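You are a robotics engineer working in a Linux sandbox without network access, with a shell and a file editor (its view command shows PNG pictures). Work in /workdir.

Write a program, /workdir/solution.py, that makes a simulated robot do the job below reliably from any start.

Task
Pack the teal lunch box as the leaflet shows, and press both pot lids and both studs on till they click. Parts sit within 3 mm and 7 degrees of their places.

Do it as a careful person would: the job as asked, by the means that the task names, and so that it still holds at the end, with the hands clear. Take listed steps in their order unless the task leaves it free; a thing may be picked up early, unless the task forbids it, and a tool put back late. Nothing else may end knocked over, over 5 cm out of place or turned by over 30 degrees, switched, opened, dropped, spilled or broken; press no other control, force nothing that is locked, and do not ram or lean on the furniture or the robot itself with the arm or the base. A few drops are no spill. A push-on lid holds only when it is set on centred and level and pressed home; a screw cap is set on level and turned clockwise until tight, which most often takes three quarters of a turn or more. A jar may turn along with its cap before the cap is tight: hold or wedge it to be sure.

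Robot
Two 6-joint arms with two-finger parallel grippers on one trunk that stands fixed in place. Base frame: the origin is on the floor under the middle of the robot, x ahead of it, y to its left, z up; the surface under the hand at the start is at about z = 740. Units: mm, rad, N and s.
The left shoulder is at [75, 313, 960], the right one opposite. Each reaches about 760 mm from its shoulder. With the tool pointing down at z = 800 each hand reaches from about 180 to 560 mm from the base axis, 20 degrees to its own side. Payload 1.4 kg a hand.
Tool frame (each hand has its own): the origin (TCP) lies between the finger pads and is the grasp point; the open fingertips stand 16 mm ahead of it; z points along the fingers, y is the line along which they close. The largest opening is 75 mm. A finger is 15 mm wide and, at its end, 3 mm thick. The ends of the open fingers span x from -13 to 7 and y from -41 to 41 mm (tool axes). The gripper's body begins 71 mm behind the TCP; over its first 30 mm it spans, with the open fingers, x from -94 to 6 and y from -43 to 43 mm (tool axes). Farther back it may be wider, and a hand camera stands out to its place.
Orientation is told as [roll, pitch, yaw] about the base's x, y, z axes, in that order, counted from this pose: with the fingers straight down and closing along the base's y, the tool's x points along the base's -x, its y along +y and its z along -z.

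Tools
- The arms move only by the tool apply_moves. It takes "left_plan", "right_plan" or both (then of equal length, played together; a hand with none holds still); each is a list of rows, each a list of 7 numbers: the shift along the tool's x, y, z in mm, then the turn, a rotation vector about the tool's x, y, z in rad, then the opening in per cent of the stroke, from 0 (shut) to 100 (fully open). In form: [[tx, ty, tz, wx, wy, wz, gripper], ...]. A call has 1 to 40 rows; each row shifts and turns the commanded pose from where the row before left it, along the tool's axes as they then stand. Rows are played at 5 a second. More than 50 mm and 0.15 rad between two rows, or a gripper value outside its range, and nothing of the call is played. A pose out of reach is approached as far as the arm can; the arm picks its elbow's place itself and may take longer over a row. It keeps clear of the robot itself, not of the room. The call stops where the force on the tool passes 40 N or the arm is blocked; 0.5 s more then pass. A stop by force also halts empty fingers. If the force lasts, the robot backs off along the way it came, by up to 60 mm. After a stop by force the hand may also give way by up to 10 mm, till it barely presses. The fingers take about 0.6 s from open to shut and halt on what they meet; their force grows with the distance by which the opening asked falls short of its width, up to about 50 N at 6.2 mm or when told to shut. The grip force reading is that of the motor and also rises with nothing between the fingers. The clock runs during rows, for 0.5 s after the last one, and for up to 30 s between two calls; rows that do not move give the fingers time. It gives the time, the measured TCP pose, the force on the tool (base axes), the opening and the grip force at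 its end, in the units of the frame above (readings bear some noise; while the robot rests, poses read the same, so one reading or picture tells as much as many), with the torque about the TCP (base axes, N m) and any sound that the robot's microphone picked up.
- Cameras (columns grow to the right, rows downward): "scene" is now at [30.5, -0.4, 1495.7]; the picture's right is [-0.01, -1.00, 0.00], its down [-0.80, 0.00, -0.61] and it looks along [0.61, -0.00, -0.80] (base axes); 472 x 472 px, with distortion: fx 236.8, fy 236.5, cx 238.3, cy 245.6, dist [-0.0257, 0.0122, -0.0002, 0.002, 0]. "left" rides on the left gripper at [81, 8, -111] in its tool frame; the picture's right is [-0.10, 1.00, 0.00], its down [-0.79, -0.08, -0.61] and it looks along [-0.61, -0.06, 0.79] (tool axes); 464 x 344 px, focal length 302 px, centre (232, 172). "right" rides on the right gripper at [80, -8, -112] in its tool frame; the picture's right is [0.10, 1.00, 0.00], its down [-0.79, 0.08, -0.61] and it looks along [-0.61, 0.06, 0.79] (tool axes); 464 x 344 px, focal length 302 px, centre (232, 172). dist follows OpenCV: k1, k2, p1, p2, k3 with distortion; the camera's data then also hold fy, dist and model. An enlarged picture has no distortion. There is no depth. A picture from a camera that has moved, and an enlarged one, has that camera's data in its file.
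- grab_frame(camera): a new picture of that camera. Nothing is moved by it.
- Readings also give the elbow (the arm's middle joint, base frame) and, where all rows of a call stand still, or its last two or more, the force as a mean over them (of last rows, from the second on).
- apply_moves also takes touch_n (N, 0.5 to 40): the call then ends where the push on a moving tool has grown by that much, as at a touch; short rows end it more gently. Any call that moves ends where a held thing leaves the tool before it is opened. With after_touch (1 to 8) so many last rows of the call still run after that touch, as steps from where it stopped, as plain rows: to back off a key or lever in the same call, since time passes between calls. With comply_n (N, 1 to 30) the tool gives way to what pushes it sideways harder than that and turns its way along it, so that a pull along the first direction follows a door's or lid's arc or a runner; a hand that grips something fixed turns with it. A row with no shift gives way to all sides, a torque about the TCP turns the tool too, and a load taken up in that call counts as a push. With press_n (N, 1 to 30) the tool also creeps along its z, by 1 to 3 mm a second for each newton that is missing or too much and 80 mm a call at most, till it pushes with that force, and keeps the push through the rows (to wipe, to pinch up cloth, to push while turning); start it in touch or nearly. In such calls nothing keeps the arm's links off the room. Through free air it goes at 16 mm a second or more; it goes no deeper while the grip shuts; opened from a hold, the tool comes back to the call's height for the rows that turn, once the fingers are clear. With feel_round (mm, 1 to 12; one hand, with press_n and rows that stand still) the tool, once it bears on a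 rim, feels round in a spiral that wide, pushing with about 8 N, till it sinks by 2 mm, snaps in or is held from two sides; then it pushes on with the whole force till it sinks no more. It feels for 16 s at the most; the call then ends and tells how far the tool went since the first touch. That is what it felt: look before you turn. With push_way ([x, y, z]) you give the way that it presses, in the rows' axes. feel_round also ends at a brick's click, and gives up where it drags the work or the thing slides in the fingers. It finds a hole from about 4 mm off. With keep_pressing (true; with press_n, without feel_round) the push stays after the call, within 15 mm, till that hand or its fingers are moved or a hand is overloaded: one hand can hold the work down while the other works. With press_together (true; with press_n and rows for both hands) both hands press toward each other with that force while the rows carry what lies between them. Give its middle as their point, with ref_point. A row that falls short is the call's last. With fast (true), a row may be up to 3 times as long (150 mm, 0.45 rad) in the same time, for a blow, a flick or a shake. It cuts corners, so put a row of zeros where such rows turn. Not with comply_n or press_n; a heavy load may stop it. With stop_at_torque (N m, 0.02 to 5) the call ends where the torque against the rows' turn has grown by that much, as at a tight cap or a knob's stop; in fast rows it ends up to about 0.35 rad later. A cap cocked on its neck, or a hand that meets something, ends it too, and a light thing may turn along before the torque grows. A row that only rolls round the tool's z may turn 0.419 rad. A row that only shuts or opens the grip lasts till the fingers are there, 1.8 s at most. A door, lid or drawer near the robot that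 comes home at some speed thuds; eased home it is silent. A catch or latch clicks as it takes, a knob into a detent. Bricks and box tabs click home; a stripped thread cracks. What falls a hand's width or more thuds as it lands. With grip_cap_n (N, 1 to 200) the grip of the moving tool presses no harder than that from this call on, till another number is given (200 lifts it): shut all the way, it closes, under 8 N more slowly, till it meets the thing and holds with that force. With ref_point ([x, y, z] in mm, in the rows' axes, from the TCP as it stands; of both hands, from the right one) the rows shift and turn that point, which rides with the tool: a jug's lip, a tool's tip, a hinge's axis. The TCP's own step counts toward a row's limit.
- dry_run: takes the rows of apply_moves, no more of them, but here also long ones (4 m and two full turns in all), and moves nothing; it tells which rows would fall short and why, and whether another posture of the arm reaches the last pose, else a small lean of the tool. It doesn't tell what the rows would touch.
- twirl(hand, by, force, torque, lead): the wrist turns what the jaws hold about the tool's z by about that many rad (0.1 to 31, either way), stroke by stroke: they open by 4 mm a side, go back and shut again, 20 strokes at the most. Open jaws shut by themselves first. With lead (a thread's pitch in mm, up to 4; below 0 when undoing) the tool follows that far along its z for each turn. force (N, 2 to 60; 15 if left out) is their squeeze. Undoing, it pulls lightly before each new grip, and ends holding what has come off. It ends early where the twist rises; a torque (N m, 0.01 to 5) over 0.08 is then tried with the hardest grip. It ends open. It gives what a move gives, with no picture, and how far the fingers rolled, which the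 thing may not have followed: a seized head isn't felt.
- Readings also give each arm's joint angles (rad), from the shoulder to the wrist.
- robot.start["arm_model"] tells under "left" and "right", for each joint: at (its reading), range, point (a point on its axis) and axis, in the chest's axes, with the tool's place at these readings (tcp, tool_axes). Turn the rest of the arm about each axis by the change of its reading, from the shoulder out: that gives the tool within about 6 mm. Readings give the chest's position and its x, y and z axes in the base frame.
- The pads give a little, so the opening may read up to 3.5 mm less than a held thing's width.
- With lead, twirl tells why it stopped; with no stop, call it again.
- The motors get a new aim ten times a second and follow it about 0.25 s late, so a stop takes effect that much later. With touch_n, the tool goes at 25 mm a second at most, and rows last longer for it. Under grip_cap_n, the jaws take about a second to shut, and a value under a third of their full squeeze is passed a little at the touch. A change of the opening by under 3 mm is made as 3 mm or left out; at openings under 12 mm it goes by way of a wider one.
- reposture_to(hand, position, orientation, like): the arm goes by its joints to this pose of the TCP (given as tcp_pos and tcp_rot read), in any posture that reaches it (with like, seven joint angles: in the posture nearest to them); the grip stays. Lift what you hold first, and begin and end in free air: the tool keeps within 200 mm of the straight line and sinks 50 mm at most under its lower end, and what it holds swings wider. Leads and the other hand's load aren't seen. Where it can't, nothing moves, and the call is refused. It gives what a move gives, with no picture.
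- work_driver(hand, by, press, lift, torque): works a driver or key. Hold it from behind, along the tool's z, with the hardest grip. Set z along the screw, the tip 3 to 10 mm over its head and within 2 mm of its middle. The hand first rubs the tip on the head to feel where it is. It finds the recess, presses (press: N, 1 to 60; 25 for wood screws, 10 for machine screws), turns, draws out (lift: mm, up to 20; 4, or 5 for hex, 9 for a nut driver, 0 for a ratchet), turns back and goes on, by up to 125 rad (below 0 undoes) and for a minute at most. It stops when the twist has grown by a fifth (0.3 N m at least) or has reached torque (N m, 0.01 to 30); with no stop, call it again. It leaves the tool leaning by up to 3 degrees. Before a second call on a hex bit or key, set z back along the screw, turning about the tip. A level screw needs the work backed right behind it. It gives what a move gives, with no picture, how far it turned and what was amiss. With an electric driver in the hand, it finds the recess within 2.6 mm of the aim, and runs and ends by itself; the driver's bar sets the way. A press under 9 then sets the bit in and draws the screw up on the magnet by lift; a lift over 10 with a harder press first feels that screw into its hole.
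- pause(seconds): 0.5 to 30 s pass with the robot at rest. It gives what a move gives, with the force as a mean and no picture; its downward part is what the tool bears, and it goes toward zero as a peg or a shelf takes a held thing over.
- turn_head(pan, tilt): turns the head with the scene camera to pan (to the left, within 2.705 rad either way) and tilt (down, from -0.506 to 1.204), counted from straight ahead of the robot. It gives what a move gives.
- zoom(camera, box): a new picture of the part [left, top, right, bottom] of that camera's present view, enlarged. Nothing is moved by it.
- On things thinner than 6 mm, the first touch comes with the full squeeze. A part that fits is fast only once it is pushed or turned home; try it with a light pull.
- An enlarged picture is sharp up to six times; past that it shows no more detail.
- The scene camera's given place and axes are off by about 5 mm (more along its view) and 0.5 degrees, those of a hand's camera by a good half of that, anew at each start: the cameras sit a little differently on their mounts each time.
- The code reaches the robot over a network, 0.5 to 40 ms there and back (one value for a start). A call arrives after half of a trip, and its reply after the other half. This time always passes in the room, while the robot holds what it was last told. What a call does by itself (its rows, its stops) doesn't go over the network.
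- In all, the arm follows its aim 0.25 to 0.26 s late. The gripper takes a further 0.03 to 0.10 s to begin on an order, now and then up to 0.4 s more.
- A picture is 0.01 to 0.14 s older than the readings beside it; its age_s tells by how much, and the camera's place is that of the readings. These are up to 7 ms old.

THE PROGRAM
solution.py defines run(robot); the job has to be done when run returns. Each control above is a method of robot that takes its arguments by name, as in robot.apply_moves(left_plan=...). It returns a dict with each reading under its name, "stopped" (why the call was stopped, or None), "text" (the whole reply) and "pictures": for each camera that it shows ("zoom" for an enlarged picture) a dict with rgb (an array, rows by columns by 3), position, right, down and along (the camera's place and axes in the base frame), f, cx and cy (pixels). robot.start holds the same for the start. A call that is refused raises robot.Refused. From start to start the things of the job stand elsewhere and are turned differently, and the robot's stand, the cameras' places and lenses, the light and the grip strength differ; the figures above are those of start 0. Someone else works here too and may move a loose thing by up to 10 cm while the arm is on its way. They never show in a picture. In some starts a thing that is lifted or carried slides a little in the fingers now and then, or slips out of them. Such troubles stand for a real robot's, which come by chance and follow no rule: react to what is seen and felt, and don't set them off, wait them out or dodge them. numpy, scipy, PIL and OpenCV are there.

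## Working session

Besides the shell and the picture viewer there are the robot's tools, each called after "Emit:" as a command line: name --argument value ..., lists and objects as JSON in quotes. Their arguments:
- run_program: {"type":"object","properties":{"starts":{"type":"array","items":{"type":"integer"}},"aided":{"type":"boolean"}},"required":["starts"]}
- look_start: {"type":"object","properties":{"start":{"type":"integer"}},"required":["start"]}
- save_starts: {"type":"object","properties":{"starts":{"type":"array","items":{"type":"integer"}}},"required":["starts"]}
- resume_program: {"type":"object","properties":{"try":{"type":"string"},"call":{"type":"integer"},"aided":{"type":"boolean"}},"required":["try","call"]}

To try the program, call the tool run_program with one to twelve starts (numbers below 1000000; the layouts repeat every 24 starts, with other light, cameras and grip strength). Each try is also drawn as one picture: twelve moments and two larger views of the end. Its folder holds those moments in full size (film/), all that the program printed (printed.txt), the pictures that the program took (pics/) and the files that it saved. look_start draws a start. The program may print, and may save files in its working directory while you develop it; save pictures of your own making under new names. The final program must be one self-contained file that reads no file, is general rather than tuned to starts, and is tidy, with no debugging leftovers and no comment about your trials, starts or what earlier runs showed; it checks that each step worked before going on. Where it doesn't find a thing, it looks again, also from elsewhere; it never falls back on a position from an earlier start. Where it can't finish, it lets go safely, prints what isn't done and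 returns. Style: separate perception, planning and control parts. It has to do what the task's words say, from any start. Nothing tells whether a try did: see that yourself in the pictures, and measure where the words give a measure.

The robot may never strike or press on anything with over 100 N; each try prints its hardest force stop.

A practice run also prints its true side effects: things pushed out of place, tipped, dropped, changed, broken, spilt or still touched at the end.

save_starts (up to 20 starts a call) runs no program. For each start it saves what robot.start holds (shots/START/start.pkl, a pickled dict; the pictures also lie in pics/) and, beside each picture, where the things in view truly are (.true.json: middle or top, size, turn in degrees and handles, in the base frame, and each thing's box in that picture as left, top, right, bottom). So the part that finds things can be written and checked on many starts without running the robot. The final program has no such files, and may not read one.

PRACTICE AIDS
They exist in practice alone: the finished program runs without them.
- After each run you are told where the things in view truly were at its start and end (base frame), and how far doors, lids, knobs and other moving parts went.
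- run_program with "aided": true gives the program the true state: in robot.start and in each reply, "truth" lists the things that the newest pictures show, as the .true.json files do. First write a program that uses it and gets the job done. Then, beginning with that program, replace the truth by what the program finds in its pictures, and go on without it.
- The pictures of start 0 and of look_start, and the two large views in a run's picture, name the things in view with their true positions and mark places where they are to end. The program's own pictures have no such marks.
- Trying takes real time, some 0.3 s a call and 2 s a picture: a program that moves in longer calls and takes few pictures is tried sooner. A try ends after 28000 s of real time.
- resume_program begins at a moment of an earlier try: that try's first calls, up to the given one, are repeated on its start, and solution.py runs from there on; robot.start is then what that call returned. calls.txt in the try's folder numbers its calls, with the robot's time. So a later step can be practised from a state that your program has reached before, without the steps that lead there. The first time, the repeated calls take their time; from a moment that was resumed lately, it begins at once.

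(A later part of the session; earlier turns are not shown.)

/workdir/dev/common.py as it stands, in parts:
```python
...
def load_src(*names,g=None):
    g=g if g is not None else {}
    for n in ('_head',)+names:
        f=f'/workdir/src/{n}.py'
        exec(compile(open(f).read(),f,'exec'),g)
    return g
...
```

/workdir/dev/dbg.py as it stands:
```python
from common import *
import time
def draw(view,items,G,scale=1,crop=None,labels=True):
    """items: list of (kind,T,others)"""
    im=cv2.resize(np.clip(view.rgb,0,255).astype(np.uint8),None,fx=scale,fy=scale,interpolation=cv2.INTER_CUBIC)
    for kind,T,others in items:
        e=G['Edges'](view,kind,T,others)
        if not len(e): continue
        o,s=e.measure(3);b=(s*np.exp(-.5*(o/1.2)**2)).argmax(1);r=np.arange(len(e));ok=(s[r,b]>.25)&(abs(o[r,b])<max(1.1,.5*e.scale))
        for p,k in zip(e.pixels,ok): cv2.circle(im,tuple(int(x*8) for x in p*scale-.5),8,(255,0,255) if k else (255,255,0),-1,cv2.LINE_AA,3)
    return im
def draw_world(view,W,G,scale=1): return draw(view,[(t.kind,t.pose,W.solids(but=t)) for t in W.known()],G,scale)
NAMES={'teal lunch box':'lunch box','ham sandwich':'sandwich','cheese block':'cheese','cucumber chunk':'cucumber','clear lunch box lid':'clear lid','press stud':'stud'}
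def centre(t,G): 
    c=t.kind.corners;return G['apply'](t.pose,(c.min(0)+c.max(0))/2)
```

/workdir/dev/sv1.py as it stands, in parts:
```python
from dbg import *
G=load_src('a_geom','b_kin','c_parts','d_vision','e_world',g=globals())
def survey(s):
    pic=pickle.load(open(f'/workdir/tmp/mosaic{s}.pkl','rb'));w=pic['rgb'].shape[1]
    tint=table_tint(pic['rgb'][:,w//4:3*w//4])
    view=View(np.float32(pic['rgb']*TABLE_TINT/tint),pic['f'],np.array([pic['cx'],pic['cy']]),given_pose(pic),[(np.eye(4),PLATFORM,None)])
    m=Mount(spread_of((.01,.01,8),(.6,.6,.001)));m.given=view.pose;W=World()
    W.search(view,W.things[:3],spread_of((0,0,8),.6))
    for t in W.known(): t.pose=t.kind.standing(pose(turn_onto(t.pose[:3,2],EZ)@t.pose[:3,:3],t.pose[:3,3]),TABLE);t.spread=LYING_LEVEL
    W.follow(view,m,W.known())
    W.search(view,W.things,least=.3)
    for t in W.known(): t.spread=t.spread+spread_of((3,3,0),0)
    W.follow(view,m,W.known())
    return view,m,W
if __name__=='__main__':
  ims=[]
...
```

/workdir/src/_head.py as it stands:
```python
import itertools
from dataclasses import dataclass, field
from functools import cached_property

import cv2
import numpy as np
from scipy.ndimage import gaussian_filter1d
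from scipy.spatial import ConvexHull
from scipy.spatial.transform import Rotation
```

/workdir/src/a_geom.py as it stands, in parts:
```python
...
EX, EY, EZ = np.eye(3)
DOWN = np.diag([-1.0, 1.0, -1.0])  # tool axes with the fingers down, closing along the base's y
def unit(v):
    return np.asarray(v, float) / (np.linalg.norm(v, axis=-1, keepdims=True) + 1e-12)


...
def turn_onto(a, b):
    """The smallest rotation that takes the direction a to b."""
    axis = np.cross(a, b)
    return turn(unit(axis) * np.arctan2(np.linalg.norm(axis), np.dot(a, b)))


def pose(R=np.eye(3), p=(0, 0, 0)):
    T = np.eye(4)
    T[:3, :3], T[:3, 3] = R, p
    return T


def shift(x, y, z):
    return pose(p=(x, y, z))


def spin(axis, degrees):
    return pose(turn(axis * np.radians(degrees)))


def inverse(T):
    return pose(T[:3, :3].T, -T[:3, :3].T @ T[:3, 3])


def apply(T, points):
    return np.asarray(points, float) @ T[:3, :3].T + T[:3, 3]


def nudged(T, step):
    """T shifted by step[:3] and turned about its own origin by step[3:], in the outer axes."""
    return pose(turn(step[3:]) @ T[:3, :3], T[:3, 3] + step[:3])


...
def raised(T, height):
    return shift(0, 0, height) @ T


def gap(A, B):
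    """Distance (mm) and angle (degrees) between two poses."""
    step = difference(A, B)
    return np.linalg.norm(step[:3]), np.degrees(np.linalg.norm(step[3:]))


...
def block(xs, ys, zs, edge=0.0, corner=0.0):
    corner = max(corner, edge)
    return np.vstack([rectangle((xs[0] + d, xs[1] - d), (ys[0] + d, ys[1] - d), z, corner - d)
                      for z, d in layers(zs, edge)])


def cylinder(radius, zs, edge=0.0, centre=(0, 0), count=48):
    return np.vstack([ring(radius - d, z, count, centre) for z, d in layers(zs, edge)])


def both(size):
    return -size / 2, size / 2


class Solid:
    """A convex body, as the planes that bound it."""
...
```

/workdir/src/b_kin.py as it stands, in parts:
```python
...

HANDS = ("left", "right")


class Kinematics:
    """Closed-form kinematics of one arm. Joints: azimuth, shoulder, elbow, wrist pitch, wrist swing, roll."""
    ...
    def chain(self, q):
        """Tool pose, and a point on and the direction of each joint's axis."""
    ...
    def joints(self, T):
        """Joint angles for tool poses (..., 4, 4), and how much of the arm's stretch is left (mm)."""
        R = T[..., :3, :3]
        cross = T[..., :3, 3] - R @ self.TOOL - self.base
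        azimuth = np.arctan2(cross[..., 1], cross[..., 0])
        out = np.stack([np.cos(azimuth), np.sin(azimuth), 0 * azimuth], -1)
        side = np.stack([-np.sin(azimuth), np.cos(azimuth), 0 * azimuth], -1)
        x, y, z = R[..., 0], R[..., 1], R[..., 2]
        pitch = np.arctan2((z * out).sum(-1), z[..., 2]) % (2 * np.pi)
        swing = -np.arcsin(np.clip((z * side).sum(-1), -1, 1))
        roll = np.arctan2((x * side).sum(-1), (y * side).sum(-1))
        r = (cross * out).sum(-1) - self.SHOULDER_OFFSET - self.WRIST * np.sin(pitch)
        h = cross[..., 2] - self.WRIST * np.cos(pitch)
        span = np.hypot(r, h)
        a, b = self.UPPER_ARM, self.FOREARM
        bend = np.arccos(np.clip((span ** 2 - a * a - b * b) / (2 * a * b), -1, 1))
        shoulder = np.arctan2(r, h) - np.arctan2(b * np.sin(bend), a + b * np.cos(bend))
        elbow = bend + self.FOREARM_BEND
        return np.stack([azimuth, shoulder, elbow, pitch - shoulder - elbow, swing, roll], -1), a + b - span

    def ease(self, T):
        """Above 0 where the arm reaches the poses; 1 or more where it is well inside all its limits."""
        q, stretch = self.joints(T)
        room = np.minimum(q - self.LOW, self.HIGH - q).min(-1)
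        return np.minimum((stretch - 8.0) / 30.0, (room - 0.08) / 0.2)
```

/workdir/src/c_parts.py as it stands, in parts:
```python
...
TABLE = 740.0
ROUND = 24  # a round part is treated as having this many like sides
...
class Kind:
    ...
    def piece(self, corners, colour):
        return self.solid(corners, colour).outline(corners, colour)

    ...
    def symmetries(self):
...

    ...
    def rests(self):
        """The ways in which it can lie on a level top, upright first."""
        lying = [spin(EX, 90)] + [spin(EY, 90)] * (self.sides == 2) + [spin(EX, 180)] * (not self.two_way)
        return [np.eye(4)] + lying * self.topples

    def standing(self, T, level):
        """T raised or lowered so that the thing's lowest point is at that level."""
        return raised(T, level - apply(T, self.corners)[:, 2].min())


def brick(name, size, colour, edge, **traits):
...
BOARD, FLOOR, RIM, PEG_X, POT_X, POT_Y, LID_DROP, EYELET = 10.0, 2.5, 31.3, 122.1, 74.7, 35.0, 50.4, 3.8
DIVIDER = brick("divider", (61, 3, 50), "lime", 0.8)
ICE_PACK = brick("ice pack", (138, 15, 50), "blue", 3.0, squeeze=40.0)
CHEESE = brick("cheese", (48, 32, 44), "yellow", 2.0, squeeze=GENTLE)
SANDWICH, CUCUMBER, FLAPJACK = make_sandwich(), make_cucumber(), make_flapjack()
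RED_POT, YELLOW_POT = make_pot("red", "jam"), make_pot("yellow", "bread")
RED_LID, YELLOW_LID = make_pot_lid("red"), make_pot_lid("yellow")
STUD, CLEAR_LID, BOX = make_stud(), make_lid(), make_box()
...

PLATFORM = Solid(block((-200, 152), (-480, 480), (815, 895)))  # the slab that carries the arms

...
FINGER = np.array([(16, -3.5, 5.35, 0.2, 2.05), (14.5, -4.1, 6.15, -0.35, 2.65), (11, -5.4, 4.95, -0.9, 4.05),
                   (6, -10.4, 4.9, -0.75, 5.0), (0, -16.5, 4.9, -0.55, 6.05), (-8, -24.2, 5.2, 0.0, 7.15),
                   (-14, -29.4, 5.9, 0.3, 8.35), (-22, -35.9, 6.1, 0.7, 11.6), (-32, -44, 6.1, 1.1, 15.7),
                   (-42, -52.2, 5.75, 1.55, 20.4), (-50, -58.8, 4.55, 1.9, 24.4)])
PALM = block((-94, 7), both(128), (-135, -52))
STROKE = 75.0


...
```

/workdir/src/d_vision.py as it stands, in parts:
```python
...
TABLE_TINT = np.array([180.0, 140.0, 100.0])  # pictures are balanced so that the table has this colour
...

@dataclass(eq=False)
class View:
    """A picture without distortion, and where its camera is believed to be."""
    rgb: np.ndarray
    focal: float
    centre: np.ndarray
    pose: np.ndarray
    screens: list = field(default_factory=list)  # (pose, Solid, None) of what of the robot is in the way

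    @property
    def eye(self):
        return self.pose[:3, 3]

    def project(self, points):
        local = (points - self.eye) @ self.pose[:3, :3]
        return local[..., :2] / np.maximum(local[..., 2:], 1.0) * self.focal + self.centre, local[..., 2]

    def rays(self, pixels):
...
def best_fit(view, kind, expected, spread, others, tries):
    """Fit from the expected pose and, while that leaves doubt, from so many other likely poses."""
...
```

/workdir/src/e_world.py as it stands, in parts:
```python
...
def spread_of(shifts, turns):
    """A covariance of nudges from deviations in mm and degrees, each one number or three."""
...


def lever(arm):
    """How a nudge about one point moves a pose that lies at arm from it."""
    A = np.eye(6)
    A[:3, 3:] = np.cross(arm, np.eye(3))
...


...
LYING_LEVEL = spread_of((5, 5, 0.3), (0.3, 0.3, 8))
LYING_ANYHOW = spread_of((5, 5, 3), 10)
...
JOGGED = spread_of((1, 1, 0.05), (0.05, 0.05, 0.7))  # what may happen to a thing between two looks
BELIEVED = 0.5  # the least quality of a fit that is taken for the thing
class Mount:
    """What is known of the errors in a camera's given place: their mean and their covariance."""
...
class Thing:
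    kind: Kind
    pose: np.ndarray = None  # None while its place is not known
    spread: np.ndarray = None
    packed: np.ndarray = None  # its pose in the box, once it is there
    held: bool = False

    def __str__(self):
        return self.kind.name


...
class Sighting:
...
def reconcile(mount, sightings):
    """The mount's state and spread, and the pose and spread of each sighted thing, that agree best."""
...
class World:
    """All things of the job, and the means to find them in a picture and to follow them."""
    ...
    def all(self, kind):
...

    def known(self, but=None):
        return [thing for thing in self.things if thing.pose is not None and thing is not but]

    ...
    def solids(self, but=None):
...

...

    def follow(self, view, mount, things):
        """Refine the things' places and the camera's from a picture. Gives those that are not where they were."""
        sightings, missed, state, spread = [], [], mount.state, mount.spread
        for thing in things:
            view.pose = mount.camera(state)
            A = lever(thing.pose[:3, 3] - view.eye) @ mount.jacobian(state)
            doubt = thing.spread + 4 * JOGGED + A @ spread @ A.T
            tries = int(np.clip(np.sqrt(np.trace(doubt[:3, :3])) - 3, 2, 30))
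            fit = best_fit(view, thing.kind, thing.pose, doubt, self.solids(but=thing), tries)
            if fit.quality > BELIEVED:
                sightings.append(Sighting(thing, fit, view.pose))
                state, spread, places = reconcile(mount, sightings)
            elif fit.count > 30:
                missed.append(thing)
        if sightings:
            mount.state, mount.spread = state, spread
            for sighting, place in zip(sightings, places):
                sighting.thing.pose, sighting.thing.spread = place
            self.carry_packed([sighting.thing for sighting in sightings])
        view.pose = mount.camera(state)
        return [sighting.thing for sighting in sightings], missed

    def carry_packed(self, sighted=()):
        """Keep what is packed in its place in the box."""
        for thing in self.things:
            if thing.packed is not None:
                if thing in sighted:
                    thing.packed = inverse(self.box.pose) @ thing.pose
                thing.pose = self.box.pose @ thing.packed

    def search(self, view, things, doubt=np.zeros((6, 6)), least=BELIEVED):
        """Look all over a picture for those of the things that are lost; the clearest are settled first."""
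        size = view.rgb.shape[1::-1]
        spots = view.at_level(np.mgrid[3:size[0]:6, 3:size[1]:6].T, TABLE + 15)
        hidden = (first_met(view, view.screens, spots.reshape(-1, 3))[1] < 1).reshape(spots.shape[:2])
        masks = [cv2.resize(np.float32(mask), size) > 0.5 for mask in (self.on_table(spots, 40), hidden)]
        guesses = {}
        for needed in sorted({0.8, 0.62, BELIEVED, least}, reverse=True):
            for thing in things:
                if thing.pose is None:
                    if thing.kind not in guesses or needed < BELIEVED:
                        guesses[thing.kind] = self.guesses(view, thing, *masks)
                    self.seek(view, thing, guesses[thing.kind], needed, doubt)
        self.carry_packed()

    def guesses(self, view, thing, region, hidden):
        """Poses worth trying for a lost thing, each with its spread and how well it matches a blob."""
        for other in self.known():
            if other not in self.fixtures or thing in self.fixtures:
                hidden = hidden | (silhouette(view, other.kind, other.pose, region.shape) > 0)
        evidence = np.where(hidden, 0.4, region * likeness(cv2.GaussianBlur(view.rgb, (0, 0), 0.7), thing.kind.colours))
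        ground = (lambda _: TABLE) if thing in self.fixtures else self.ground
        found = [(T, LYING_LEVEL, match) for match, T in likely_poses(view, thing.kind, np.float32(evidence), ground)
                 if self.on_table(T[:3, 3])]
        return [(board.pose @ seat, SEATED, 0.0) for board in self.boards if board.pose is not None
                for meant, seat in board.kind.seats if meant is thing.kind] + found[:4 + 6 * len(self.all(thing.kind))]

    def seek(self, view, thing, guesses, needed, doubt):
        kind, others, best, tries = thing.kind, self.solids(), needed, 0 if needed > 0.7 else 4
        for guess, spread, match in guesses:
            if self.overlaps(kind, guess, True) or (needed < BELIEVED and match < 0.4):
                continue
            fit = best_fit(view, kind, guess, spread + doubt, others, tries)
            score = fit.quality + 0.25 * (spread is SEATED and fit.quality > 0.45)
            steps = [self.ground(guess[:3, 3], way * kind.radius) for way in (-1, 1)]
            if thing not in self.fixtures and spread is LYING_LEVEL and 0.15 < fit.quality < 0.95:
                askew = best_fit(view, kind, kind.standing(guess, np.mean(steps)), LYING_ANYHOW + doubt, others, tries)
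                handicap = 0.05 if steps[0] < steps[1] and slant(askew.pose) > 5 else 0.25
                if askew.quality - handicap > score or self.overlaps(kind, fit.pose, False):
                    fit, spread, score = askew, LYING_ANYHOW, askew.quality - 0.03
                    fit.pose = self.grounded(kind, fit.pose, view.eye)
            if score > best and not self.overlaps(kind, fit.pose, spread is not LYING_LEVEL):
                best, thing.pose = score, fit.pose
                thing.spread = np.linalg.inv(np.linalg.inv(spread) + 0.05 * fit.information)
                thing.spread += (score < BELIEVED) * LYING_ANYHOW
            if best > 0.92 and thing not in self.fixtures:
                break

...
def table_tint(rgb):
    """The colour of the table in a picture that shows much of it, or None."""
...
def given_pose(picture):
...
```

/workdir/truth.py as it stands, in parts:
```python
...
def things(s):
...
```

```bash
cd /workdir; python3 - <<'E'
s=open('src/b_kin.py').read()
a=s.index('    def ease(')
s=s[:a].replace('''        """Joint angles for tool poses (..., 4, 4), and how much of the arm's stretch is left (mm)."""''','''        """Joint angles for tool poses (..., 4, 4); the arm is straight where they are too far."""''').replace(", swing, roll], -1), a + b - span",", swing, roll], -1)")+'''    def ease(self, q):
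        """Above 0 for joint angles that the arm can take; 1 or more where it is well inside all its limits."""
        room = np.minimum(q - self.LOW, self.HIGH - q).min(-1)
        return np.minimum((q[..., 2] - self.FOREARM_BEND - 0.35) / 0.4, (room - 0.08) / 0.2)

    def torques(self, q):
        """What the arm's weight puts on each joint (N m)."""
        T, points, axes = self.chain(q)
        middles = np.array([*(points[1:4] + points[2:5]) / 2, points[4] + 10 * T[:3, 2], apply(T, (-40, 0, -95))])
        moments = np.cross(middles - points[:, None], -9.81e-3 * self.MASSES[:, None] * EZ)
        return np.sum(np.sum(moments * axes[:, None], axis=2) * np.triu(np.ones((6, 5)), -1), axis=1)
'''
s=s.replace('''    LOW =''','''    MASSES = np.array([1.3, 1.0, 0.45, 0.4, 0.6])  # kg, from the upper arm to the gripper
    LOW =''')
open('src/b_kin.py','w').write(s)

s=open('src/c_parts.py').read()
s=s.replace('''        """The ways in which it can lie on a level top, upright first."""
        lying = [spin(EX, 90)] + [spin(EY, 90)] * (self.sides == 2) + [spin(EX, 180)] * (not self.two_way)
        return [np.eye(4)] + lying * self.topples
''','''        """The ways in which it can lie on a level top, upright first."""
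        lying = [spin(EX, 90)] + [spin(EY, 90)] * (self.sides == 2) + [spin(EX, 180)] * (not self.two_way)
        return [T for T in [np.eye(4)] + lying * self.topples if self.steadiness(T) > 0.1]

    def steadiness(self, T):
        """Its least width over its height, in a pose."""
        sizes = np.ptp(apply(T, self.corners), axis=0)
        return sizes[:2].min() / sizes[2]
''')
s=s.replace("PLATFORM = Solid(block((-200, 152), (-480, 480), (815, 895)))","PLATFORM = block((-200, 152), (-480, 480), (815, 895))")
s=s.replace('''STROKE = 75.0
''','''CAMERA = block((0, 97), both(44), (-135, -94))
WRIST = cylinder(45, (-215, -135), centre=(-44, 0), count=12)
STROKE = 75.0
''')
open('src/c_parts.py','w').write(s)

s=open('src/d_vision.py').read()
s=s.replace('''    screens: list = field(default_factory=list)  # (pose, Solid, None) of what of the robot is in the way

''','''    in_the_way: list = field(default_factory=list)  # (pose from the camera, Solid) of the robot and what it holds

    @property
    def screens(self):
        return [(self.pose @ T, solid, None) for T, solid in self.in_the_way]

    def screen(self, T, solids):
        self.in_the_way += [(inverse(self.pose) @ T, solid) for solid in solids]

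''')
open('src/d_vision.py','w').write(s)

s=open('src/e_world.py').read()
s=s.replace('''@dataclass(eq=False)
class Thing:''','''class ArmMount(Mount):
    """How an arm's true pose differs from its readings.

    The state has six numbers each for the joints' zeros, their give under load, the place of the arm's base,
    and a remainder at the tool that changes from place to place.
    """

    REMAINDER = spread_of(0.8, 0.25)

    def __init__(self, hand, eye):
        zeros, give = np.array([0.02, 0.02, 0.03, 0.06, 0.06, 0.06]), np.array([1e-4, 0.001, 0.003, 0.01, 0.015, 1e-4])
        super().__init__(block_diag(np.diag(zeros ** 2), np.diag(give ** 2), spread_of(10, 0.4), self.REMAINDER))
        self.state[:12] = 0, 0.01, -0.03, 0, 0, 0, 0, 0, 0.008, 0.013, 0.048, 0
        self.kinematics, self.eye, self.q = Kinematics(hand), eye, np.zeros(6)  # eye: the camera's pose on the tool
        self.eye_spread = spread_of(3.0, 0.3)

    def errors(self, state, q):
        return state[:6] + state[6:12] * self.kinematics.torques(q)

    def frame(self, state):
        return nudged(pose(p=self.kinematics.base), state[12:18]) @ pose(p=-self.kinematics.base)

    def tool(self, q, state=None):
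        """The tool's true pose when the joints read q."""
        state = self.state if state is None else state
        return nudged(self.frame(state) @ self.kinematics.chain(q + self.errors(state, q))[0], state[18:])

    def joints(self, T):
        """What the joints read when the tool is truly at T."""
        q = self.kinematics.joints(inverse(self.frame(self.state)) @ nudged(T, -self.state[18:]))
        return q - self.errors(self.state, q - self.errors(self.state, q))

    def ease(self, poses):
        q = self.kinematics.joints(inverse(self.frame(self.state)) @ poses)
        return np.minimum(self.kinematics.ease(q - self.errors(self.state, HOME)), self.kinematics.ease(q) + 0.4)

    def camera(self, state):
        return self.tool(self.q, state) @ self.eye

    def jacobian(self, state):
        T, points, axes = self.kinematics.chain(self.q + self.errors(state, self.q))
        eye = apply(T, self.eye[:3, 3])
        joints = np.c_[np.cross(axes, eye - points), axes].T
        return np.hstack([joints, joints * self.kinematics.torques(self.q),
                          lever(eye - self.kinematics.base), lever(eye - T[:3, 3])])

    def arrive(self, q):
        """Take a new posture; the farther it is from the last, the less of the remainder holds."""
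        distance, angle = gap(self.tool(q), self.tool(self.q))
        kept = np.exp(-(distance / 150) ** 2 - (angle / 30) ** 2 - 0.005)
        fade = np.r_[np.ones(18), np.full(6, kept)]
        self.q, self.state, self.spread = q, self.state * fade, self.spread * np.outer(fade, fade)
        self.spread[18:, 18:] += (1 - kept ** 2) * self.REMAINDER


@dataclass(eq=False)
class Thing:''')
s=s.replace('''    held: bool = False
''','''    grip: np.ndarray = None  # its pose in the tool, while it is held
''')
s=s.replace(", least=BELIEVED):","):").replace("sorted({0.8, 0.62, BELIEVED, least}, reverse=True)","(0.8, 0.62, BELIEVED)").replace(" or needed < BELIEVED:",":").replace(" or (needed < BELIEVED and match < 0.4)","").replace("                thing.spread += (score < BELIEVED) * LYING_ANYHOW\n","")
s=s.replace("each with its spread and how well it matches a blob","each with its spread").replace("(T, LYING_LEVEL, match) for match, T in","(T, LYING_LEVEL) for _, T in").replace("SEATED, 0.0)","SEATED)").replace("for guess, spread, match in guesses","for guess, spread in guesses")
s=s.replace('''        return [thing for thing in self.things if thing.pose is not None and thing is not but]''','''        """The things that lie in a known place."""
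        return [thing for thing in self.things if thing.pose is not None and thing.grip is None and thing is not but]''')
a=s.index('    def follow(');b=s.index('    def carry_packed')
s=s[:a]+'''    def follow(self, view, mount, things):
        """Refine the things' places and the camera's from a picture. Gives the fit of each thing."""
        sightings, fits, state, spread = [], {}, mount.state, mount.spread
        for thing in things:
            view.pose = mount.camera(state)
            A = lever(thing.pose[:3, 3] - view.eye) @ mount.jacobian(state)
            doubt = thing.spread + 4 * JOGGED + A @ spread @ A.T
            tries = int(np.clip(np.sqrt(np.trace(doubt[:3, :3])) - 3, 2, 40))
            fits[thing] = best_fit(view, thing.kind, thing.pose, doubt, self.solids(but=thing), tries)
            if fits[thing].quality > BELIEVED:
                sightings.append(Sighting(thing, fits[thing], view.pose))
                state, spread, places = reconcile(mount, sightings)
        if sightings:
            mount.state, mount.spread = state, spread
            for sighting, place in zip(sightings, places):
                sighting.thing.pose, sighting.thing.spread = place
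            self.carry_packed([sighting.thing for sighting in sightings])
        view.pose = mount.camera(state)
        return fits

'''+s[b:]
s=s.replace("            if thing.packed is not None:\n","            if thing.packed is not None and self.box.pose is not None:\n")
open('src/e_world.py','w').write(s)
s=open('src/b_kin.py').read()
s=s.replace('''HANDS = ("left", "right")
''','''HANDS = ("left", "right")
HOME = np.array([0.0, 0.45, 1.6, 0.8, 0.0, 0.0])  # a posture well inside all limits
''')
open('src/b_kin.py','w').write(s)
s=open('src/_head.py').read()
s=s.replace("from scipy.ndimage","from scipy.linalg import block_diag\nfrom scipy.ndimage").replace("import cached_property","import cache, cached_property")
open('src/_head.py','w').write(s)
E
cat > src/g_plan.py <<'E'


# ----------------------------------------------------------------------------------------------
# Planning: grasps, stopovers, routes and viewpoints
# ----------------------------------------------------------------------------------------------

PINCH = 9.0  # how far ahead of the TCP the pads bear
OPEN_TO_TAKE, OPEN_TO_LEAVE = 14.0, 4.0  # beyond the thing's width


def finger_points():
    """Points through both fingers: x, y beyond the opening, z, the side, and how far out in the finger (0 to 1)."""
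    points = []
    for z in (16, 13, 10, 6, 2, -2, -6, -10, -15, -21, -28, -35, -42, -50):
        x0, x1, y0, y1 = (np.interp(-z, -FINGER[:, 0], column) for column in FINGER.T[1:])
        for x in np.linspace(x0, x1, 2 + int((x1 - x0) / (4.5 if z > -20 else 12))):
            points += [(x, side * (y0 + out * (y1 - y0)), z, side, out) for out in (0, 0.5, 1) for side in (-1, 1)]
    return np.float32(points)


def surface_points(corners, spacing):
    """Points all over a convex piece."""
    solid, low, high = Solid(corners), corners.min(axis=0), corners.max(axis=0)
    grid = np.stack(np.meshgrid(*(np.linspace(a, b, 2 + int((b - a) / spacing)) for a, b in zip(low, high))), -1)
    return np.float32(np.vstack([grid[np.abs(solid.distance(grid)) < 0.3 * spacing], corners[::1 + len(corners) // 40]]))


FINGER_POINTS = finger_points()
BODY_POINTS = np.vstack([surface_points(PALM, 22), surface_points(CAMERA, 22), WRIST], dtype=np.float32)


def swept_fingers(widths, openings):
    """For each grip, points through the room that the fingers sweep from the opening to the width."""
    widths, openings = np.float32(widths)[:, None], np.float32(openings)[:, None]
    points = np.tile(FINGER_POINTS[:, :3], (len(widths), 1, 1))
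    points[..., 1] += FINGER_POINTS[:, 3] * (widths + FINGER_POINTS[:, 4] * (openings - widths)) / 2
    return points


def carried(poses, points):
    """The points in each of the poses."""
    poses = np.float32(poses)
    return points @ poses[:, :3, :3].transpose(0, 2, 1) + poses[:, None, :3, 3]


class Terrain:
    """The height of all that the hand must not touch, on three maps with ever wider margins."""

    MARGINS, CORNER, SHAPE = (0, 3, 8), np.float32([-60, -850]), (1000, 1700)
    ROBOT = [block((-60, 166), both(1700), (TABLE, 918))] + [
        cylinder(80, (TABLE, 1250), centre=(60, y)) for y in (-300, 300)]

    def __init__(self, solids=(), clutter=()):
        self.maps = np.full((len(self.MARGINS), *self.SHAPE), TABLE, np.float32)
        pieces = [(apply(T, solid.corners), 0) for T, solid, _ in solids] + [(piece, 0) for piece in self.ROBOT]
        for corners, first in sorted(pieces + [(piece, -1) for piece in clutter], key=lambda p: p[0][:, 2].max()):
            hull, top = cv2.convexHull(np.int32((corners[:, :2] - self.CORNER)[:, ::-1] * 8)), corners[:, 2].max()
            for heights, margin in zip(self.maps[first:], self.MARGINS[first:]):
                cv2.fillConvexPoly(heights, hull, float(top), shift=3)
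                cv2.polylines(heights, [hull], True, float(top), max(2 * margin - 1, 1), shift=3)

    def clearance(self, points, maps=(-1,)):
        """How far each set of points is above each of those maps."""
        rows, columns = (np.clip(np.int32(points[..., k] - self.CORNER[k] + 0.5), 0, self.SHAPE[k] - 1) for k in (0, 1))
        cells = rows * self.SHAPE[1] + columns
        return [(points[..., 2] - self.maps[k].take(cells)).min(axis=-1) for k in maps]

    def crowding(self, tools, widths, spare):
        """A cost for tool poses that grows as the hand comes near anything, and is infinite if it touches."""
        swept = swept_fingers(widths, np.minimum(widths + spare, STROKE))
        tight, near, wide = self.clearance(carried(tools, swept), (0, 1, 2))
        body, = self.clearance(carried(tools, BODY_POINTS))
        cost = 0.12 * np.clip(4 - tight, 0, 4) + 1.2 * (near < 0.5) + 0.4 * (wide < 0.5) + 0.04 * np.clip(20 - body, 0, 20)
        return np.where((tight > 0.5) & (body > 4), cost + 2.0 * (wide < -20) * (spare > OPEN_TO_LEAVE), np.inf)


@dataclass(eq=False)
class Grasps:
    """Ways to hold a kind of thing, as the tool's poses in its axes; its symmetries give the rest."""
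    poses: np.ndarray
    widths: np.ndarray
    costs: np.ndarray


@cache
def grasps_of(kind):
    halves, axes, found = np.array(kind.size) / 2, np.eye(3), []
    for closing in {2: (0, 1, 2), 4: (0, 2), ROUND: (0,)}[kind.sides]:
        across = [k for k in range(3) if k != closing]
        offsets = [{0.0} | {way * (halves[k] - inset) for way in (-1, 1) for inset in (5, 9, 14)
                            if halves[k] > inset + 2 and (kind.sides != ROUND or k == 2)} for k in across]
        for angle in np.radians(np.arange(0, 360, 7.5)) if kind.size[closing] < STROKE - 6 else ():
            along = np.cos(angle) * axes[across[0]] + np.sin(angle) * axes[across[1]]
            R = np.array([np.cross(axes[closing], along), axes[closing], along]).T
            for pinch in np.array(list(itertools.product(*offsets))) @ axes[across]:
                if (pinch * along).max() < 0.01 and np.count_nonzero(pinch) < 2:
                    depth = np.min((halves - np.abs(pinch))[across] / (np.abs(along[across]) + 1e-6)) + 16 - PINCH
                    found += [(pose(R, pinch) @ spin(EX, skew) @ shift(0, 0, -PINCH), kind.size[closing],
                               0.07 * max(21 - depth, 0) + 0.13 * abs(skew)) for skew in (0, -6, 6, -12, 12)]
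    poses, widths, costs = map(np.array, zip(*found))
    hand = np.concatenate([swept_fingers(widths + 10, widths + 10)[:, ::3], np.tile(BODY_POINTS, (len(widths), 1, 1))], 1)
    points, free = carried(poses, hand), np.ones(len(poses), bool)
    for solid, _ in kind.solids:
        low, high = solid.corners.min(axis=0) - 1, solid.corners.max(axis=0) + 1
        free &= ~((points > low) & (points < high)).all(axis=2).any(axis=1)
    return Grasps(poses[free], widths[free], costs[free])


def strain(mount, tools, middle):
    """A cost for tool poses that grows with the lean, the weight's lever and nearness to the arm's limits."""
    cost, down = np.full(len(tools), np.inf), np.flatnonzero(tools[:, 2, 2] < -np.cos(np.radians(58)))
    tools = tools[down]
    ease = np.minimum(mount.ease(tools), mount.ease(raised(tools, 70)) + 0.15)
    arm = np.linalg.norm((tools[:, :2, 3] + PINCH * tools[:, :2, 2] - middle[:2]), axis=1)
    lean = np.arccos(np.clip(-tools[:, 2, 2], 0, 1))
    cost[down] = np.where(ease > 0, 1.5 * (1 - np.minimum(ease, 1)) ** 2 + 0.8 * lean ** 2 + 0.025 * arm, np.inf)
    return cost


@dataclass(eq=False)
class Leg:
    """One carry: the hand, its pose in the thing's axes, and where the thing is put (None: in its place)."""
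    hand: str
    grasp: np.ndarray
    width: float
    stopover: np.ndarray
    cost: float


class Planner:
    LEG_COST = 3.0
    CLEARANCE = 20.0  # under the hand and its load on the way

    def __init__(self, world, mounts):
        self.world, self.mounts = world, mounts

    def terrain(self, but=None):
        return Terrain(self.world.solids(but), self.world.clutter)

    def rate(self, kind, T, terrain, spare, grasps=None, hands=HANDS):
        """For a thing in a pose: the cost of each grasp, by hand, symmetry and grasp."""
        grasps = grasps or grasps_of(kind)
        tools = ((T @ kind.symmetries)[:, None] @ grasps.poses).reshape(-1, 4, 4)
        costs = np.array([strain(self.mounts[hand], tools, T[:3, 3]) for hand in hands])
        widths, useful = np.tile(grasps.widths, len(kind.symmetries)), np.flatnonzero(np.isfinite(costs).any(axis=0))
        for part in np.array_split(useful, 1 + len(useful) // 300):
            costs[:, part] += terrain.crowding(tools[part], widths[part], spare)
        return costs.reshape(len(hands), len(kind.symmetries), -1)

    def first_leg(self, thing, goal):
        """The first carry of the cheapest way to the goal, with up to two stopovers to change grip or hand."""
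        kind, terrain, grasps = thing.kind, self.terrain(but=thing), grasps_of(thing.kind)
        taking = self.rate(kind, thing.pose, terrain, OPEN_TO_TAKE) + grasps.costs
        start, onward = taking.min(axis=1), self.rate(kind, goal, terrain, OPEN_TO_LEAVE).min(axis=1)[None]
        stopovers = [None]
        if (start + onward).min() > 2 * self.LEG_COST:
            poses, costs = self.stopovers(kind, terrain)
            stopovers += poses
            if poses:
                flat, base = costs.reshape(len(poses), -1), np.tile(grasps.costs, len(HANDS)) + self.LEG_COST
                rest = (flat + base + onward.ravel()).min(axis=1)
                by_two = (flat + rest[:, None]).min(axis=0)
                rest = np.minimum(rest, (flat + base + by_two).min(axis=1))
                onward = np.concatenate([onward, costs + rest[:, None, None]])
        total = start + onward
        stop, hand, grasp = np.unravel_index(total.argmin(), total.shape)
        if np.isfinite(total.min()):
            symmetry = kind.symmetries[taking[hand, :, grasp].argmin()]
            return Leg(HANDS[hand], symmetry @ grasps.poses[grasp], grasps.widths[grasp], stopovers[stop], total.min())
        return None

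    def stopovers(self, kind, terrain, grasps=None, hands=HANDS):
        """Poses on free spots of the table, and the cost of each grasp there by hand."""
        grasps, poses, costs = grasps or grasps_of(kind), [], []
        spots, bare = self.free_spots(terrain, kind.radius), Terrain()
        for rest in kind.rests:
            tools = (rest @ kind.symmetries)[:, None] @ grasps.poses
            symmetry, grasp = np.nonzero(tools[..., 2, 2] < -np.cos(np.radians(58)))
            tools, rest = tools[symmetry, grasp] @ np.eye(4), kind.standing(rest, TABLE)
            crowding = bare.crowding(shift(450, 0, rest[2, 3]) @ tools, grasps.widths[grasp], OPEN_TO_TAKE)
            tools, grasp, crowding = (a[np.isfinite(crowding)] for a in (tools, grasp, crowding))
            upright_round = kind.sides == ROUND and abs(rest[2, 2]) > 0.5
            for spot, yaw in itertools.product(spots, range(0, 1 if upright_round else 360, 30)):
                T = shift(*spot, 0) @ spin(EZ, yaw)
                placed, cost = raised(T @ tools, rest[2, 3]), np.full((len(hands), len(grasps.costs)), np.inf)
                for row, hand in zip(cost, hands):
                    each = strain(self.mounts[hand], placed, T[:3, 3]) + crowding + 0.1 / kind.steadiness(rest)
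                    useful = np.flatnonzero(np.isfinite(each))
                    blocked = terrain.clearance(carried(placed[useful], BODY_POINTS[::3]))[0] < 12
                    np.minimum.at(row, grasp[useful[~blocked]], each[useful[~blocked]])
                poses.append(T @ rest)
                costs.append(cost)
        return poses, np.float32(costs)

    def free_spots(self, terrain, radius):
        """Up to three places on the bare table, apart from each other, with the most room about them."""
        room = cv2.distanceTransform(np.uint8(terrain.maps[-1] < TABLE + 1), cv2.DIST_L2, 3)
        middle, spots = self.world.box.pose[1, 3], []
        grid = [np.array([x, y]) for x in range(250, 420, 10) for y in np.arange(-380, 381, 10) + middle]

        def worth(spot):
            space = room[tuple(np.int32(spot - Terrain.CORNER))] - radius
            return min(space, 50) - 0.04 * abs(spot[1]) - 0.05 * abs(spot[0] - 330) if space > 8 else -np.inf

        for spot in sorted(grid, key=worth, reverse=True):
            if len(spots) < 3 and worth(spot) > -np.inf and all(np.linalg.norm(spot - s) > 110 for s in spots):
                spots.append(spot)
        return spots

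    def put_down(self, hand, thing, width, goal):
        """The turn among a held thing's symmetries in which the hand best brings it to the goal, or None."""
        grasp = Grasps(inverse(thing.grip)[None], np.array([width]), np.zeros(1))
        costs = self.rate(thing.kind, goal, self.terrain(), OPEN_TO_LEAVE, grasp, [hand]).ravel()
        return thing.kind.symmetries[costs.argmin()] if np.isfinite(costs.min()) else None

    def somewhere_safe(self, hand, thing, width):
        """The best free place for a held thing, or None."""
        grasp = Grasps(inverse(thing.grip)[None], np.array([width]), np.zeros(1))
        poses, costs = self.stopovers(thing.kind, self.terrain(), grasp, [hand])
        return poses[costs.argmin()] if poses and np.isfinite(costs.min()) else None

    def route(self, hand, start, goal, load=None):
        """Stretches of poses that lead low but clear from start to goal: up, over by the joints, and down."""
        mount, terrain = self.mounts[hand], self.terrain()
        points = [swept_fingers([0], [STROKE])[0], BODY_POINTS]
        if load is not None:
            points += [np.float32(apply(load.grip, surface_points(solid.corners, 10))) for solid, _ in load.kind.solids]
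        points = np.vstack(points)

        def lifts(poses):
            return np.maximum(self.CLEARANCE - terrain.clearance(carried(poses, points))[0], 0)

        first, last = (raised(T, lift) for T, lift in zip((start, goal), lifts(np.array([start, goal]))))
        a, b, best = mount.joints(first), mount.joints(last), None
        shares = np.linspace(0, 1, 3 + int(np.abs(b - a).max() / 0.03))
        for bulge in (0, 0.3, 0.6, 1.0):
            inward = bulge * (HOME - (a + b) / 2) * (0, 1, 1, 1, 1, 0)
            poses = np.array([mount.tool(a + (b - a) * s + 4 * s * (1 - s) * inward) for s in shares])
            poses = poses if load is None else kept_level(mount, poses, shares)
            needed = maximum_filter1d(lifts(poses), 3)
            poses[:, 2, 3] += arch(shares, needed)
            worth = min(mount.ease(poses).min(), -0.1) - needed.max() / 1000 - bulge / 20
            if best is None or worth > best[0]:
                best = worth, poses
            if worth > -0.2:
                break
        return [[start, best[1][0]], list(best[1]), [best[1][-1], goal]]

    def viewpoint(self, hand, point, distance, roll=0.0):
        """A tool pose, clear of all things, from which the hand's camera looks at a point; or None."""
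        mount, poses, costs = self.mounts[hand], [], []
        for yaw, lean, farther in itertools.product(range(-180, 180, 15), range(-45, 46, 15), (1, 1.25, 1.5)):
            T = spin(EZ, yaw) @ spin(EY, -lean) @ pose(DOWN)
            sight = unit(T[:3, :3] @ (-0.45, 0, 0.89))
            poses.append(pose(T[:3, :3], point - distance * farther * sight - T[:3, :3] @ mount.eye[:3, 3]))
            costs.append(abs(lean) / 50 + 3 * farther)
        poses = np.array(poses)
        clearance, = self.terrain().clearance(carried(poses, np.vstack([swept_fingers([0], [STROKE])[0], BODY_POINTS])))
        eyes = carried(poses, mount.eye[None, :3, 3])[:, 0]
        costs = costs + np.abs(mount.kinematics.joints(poses)[:, 5] - roll)
        costs[(mount.ease(poses) < 0.4) | (clearance < 55) | (eyes[:, 0] < min(point[0], 200))] = np.inf
        return poses[costs.argmin()] if np.isfinite(costs.min()) else None


def arch(xs, heights):
    """The lowest line over the heights that never dips."""
    points = np.c_[np.r_[xs, xs[0], xs[-1]], np.r_[heights, -1, -1]]
    top = np.sort([k for k in ConvexHull(points).vertices if k < len(xs)])
    return np.interp(xs, xs[top], heights[top])


def kept_level(mount, poses, shares):
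    """The poses turned so that a load tips no more on the way than it must, if the arm can follow that."""
    level = poses.copy()
    for T, share in zip(level, shares):
        up = unit((1 - share) * poses[0, 2, :3] + share * poses[-1, 2, :3])
        T[:3, :3] = turn_onto(T[:3, :3] @ up, EZ) @ T[:3, :3]
    return level if mount.ease(level).min() > min(mount.ease(poses).min(), 0.1) - 0.1 else poses
E
sed -i 's/from scipy.ndimage import gaussian_filter1d/from scipy.ndimage import gaussian_filter1d, maximum_filter1d/' src/_head.py
sed -i 's/        self.box, self.boards, self.fixtures = .*/&\n        self.clutter = []  # corners of patches of whatever else lies on the table/' src/e_world.py
cat > dev/pl1.py <<'E'
from dbg import *
G=load_src('a_geom','b_kin','c_parts','d_vision','e_world','g_plan',g=globals())
def get_world(s):
    f=f'/workdir/tmp/world{s}.pkl'
    if not os.path.exists(f):
        pic=pickle.load(open(f'/workdir/tmp/mosaic{s}.pkl','rb'));w=pic['rgb'].shape[1]
        view=View(np.float32(pic['rgb']*TABLE_TINT/table_tint(pic['rgb'][:,w//4:3*w//4])),pic['f'],np.array([pic['cx'],pic['cy']]),given_pose(pic));view.screen(np.eye(4),[Solid(PLATFORM)])
        m=Mount(spread_of((.01,.01,8),(.6,.6,.001)));m.given=view.pose;W=World()
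        W.search(view,W.things[:3],spread_of((0,0,8),.6))
        for t in W.known(): t.pose=t.kind.standing(pose(turn_onto(t.pose[:3,2],EZ)@t.pose[:3,:3],t.pose[:3,3]),TABLE);t.spread=LYING_LEVEL
        W.follow(view,m,W.known());W.search(view,W.things)
        pickle.dump([t.pose for t in W.things],open(f,'wb'))
    W=World()
    for t,p in zip(W.things,pickle.load(open(f,'rb'))): t.pose=p
    if s==8:
        W.all(SANDWICH)[1].pose=shift(195,314,763)@spin(EZ,-107);W.all(STUD)[1].pose=W.all(STUD)[1].pose@spin(EX,180);W.all(RED_POT)[0].pose=shift(355,561,761)
    return W
def seat(k,x,y,z=FLOOR): return k,k.standing(shift(x,y,0),z)
SEATS=[seat(DIVIDER,-74.5,0),seat(DIVIDER,9.5,24),seat(DIVIDER,9.5,-24),(ICE_PACK,seat(ICE_PACK,-32.4,0)[1]@spin(EZ,90)),seat(SANDWICH,-74.5,35.75),seat(SANDWICH,-74.5,-35.75),seat(CHEESE,9.5,-47.75),seat(CUCUMBER,9.5,0),seat(FLAPJACK,9.5,47.75),
 seat(RED_POT,POT_X,-POT_Y),seat(YELLOW_POT,POT_X,POT_Y),seat(RED_LID,POT_X,-POT_Y,35),seat(YELLOW_LID,POT_X,POT_Y,35),seat(CLEAR_LID,0,0,RIM),seat(STUD,-PEG_X,0,RIM+EYELET),seat(STUD,PEG_X,0,RIM+EYELET)]
def describe(T): return f"L{np.degrees(np.arccos(-T[2,2])):.0f}"
if __name__=='__main__':
  for s in map(int,sys.argv[1:]):
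    W=get_world(s);eye=shift(81,8,-111);P=Planner(W,{h:ArmMount(h,eye) for h in HANDS});o=[];t0=time.time()
    for kind,T in SEATS:
        t=[t for t in W.all(kind) if t.packed is None][0];goal=W.box.pose@T;d=''
        for n in range(4):
            leg=P.first_leg(t,goal)
            if leg is None: d+=' NONE';break
            d+=f" {leg.hand[0]}{leg.cost:.1f} w{leg.width:.0f} {describe(t.pose@leg.grasp)}";sk=np.degrees(np.arccos(abs(leg.grasp[:3,1]).max().clip(0,1))) if kind.sides!=ROUND else abs(np.degrees(np.arcsin(leg.grasp[2,1])))
            if sk>1: d+=f's{sk:.0f}'
            if leg.stopover is None: break
            t.pose=leg.stopover;d+='>'
        t.pose=goal;t.packed=T;o.append(kind.name.replace('yellow','y')[:9]+d)
    print('==',s,round(time.time()-t0),'s:','; '.join(o))
E
cd dev; export OMP_NUM_THREADS=1 OPENBLAS_NUM_THREADS=1; (python3 pl1.py 0 2 4 > ../tmp/o1.txt 2>&1 &  python3 pl1.py 9 5 8 > ../tmp/o2.txt 2>&1; wait); cat ../tmp/o1.txt ../tmp/o2.txt
```

```text
== 0 3 s: divider l1.6 w61 L27; divider l0.9 w61 L21; divider l0.0 w3 L1; ice pack NONE; sandwich l2.5 w52 L15; sandwich l3.4 w52 L27s6; cheese l4.2 w48 L52; cucumber l0.5 w35 L15; flapjack l2.4 w48 L22; red pot l0.4 w52 L7; y pot l0.8 w52 L22; red pot l NONE; y pot lid NONE; clear lid r1.8 w69 L53; stud l1.9 w20 L45; stud r1.4 w20 L30
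== 2 2 s: divider l0.0 w3 L3; divider l0.0 w3 L1; divider l0.2 w3 L7; ice pack NONE; sandwich l2.3 w52 L8; sandwich l2.6 w52 L23s6; cheese l2.1 w48 L8; cucumber l1.6 w35 L38; flapjack l2.3 w48 L15; red pot l1.1 w52 L30; y pot l0.4 w52 L0; red pot l NONE; y pot lid NONE; clear lid r1.9 w13 L53; stud l1.4 w20 L30; stud NONE
== 4 4 s: divider l1.6 w61 L28; divider l1.0 w61 L22; divider l0.0 w3 L1; ice pack NONE; sandwich l3.1 w52 L7; sandwich l2.4 w52 L6s6; cheese l11.6 w44 L30> r4.0 w48 L38; cucumber l0.5 w35 L15; flapjack l2.5 w48 L15; red pot l0.6 w52 L15; y pot l0.6 w52 L22; red pot l NONE; y pot lid NONE; clear lid r1.7 w69 L53; stud r4.7 w20 L0> l0.9 w20 L0; stud r3.9 w20 L45
Traceback (most recent call last):
  File "/workdir/dev/pl1.py", line 28, in <module>
    leg=P.first_leg(t,goal)
  File "/workdir/src/g_plan.py", line 153, in first_leg
    taking = self.rate(kind, thing.pose, terrain, OPEN_TO_TAKE) + grasps.costs
             ~~~~~~~~~^^^^^^^^^^^^^^^^^^^^^^^^^^^^^^^^^^^^^^^^^
  File "/workdir/src/g_plan.py", line 143, in rate
    tools = ((T @ kind.symmetries)[:, None] @ grasps.poses).reshape(-1, 4, 4)
              ~~^~~~~~~~~~~~~~~~~
ValueError: matmul: Input operand 0 does not have enough dimensions (has 0, gufunc core with signature (n?,k),(k,m?)->(n?,m?) requires 1)
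```

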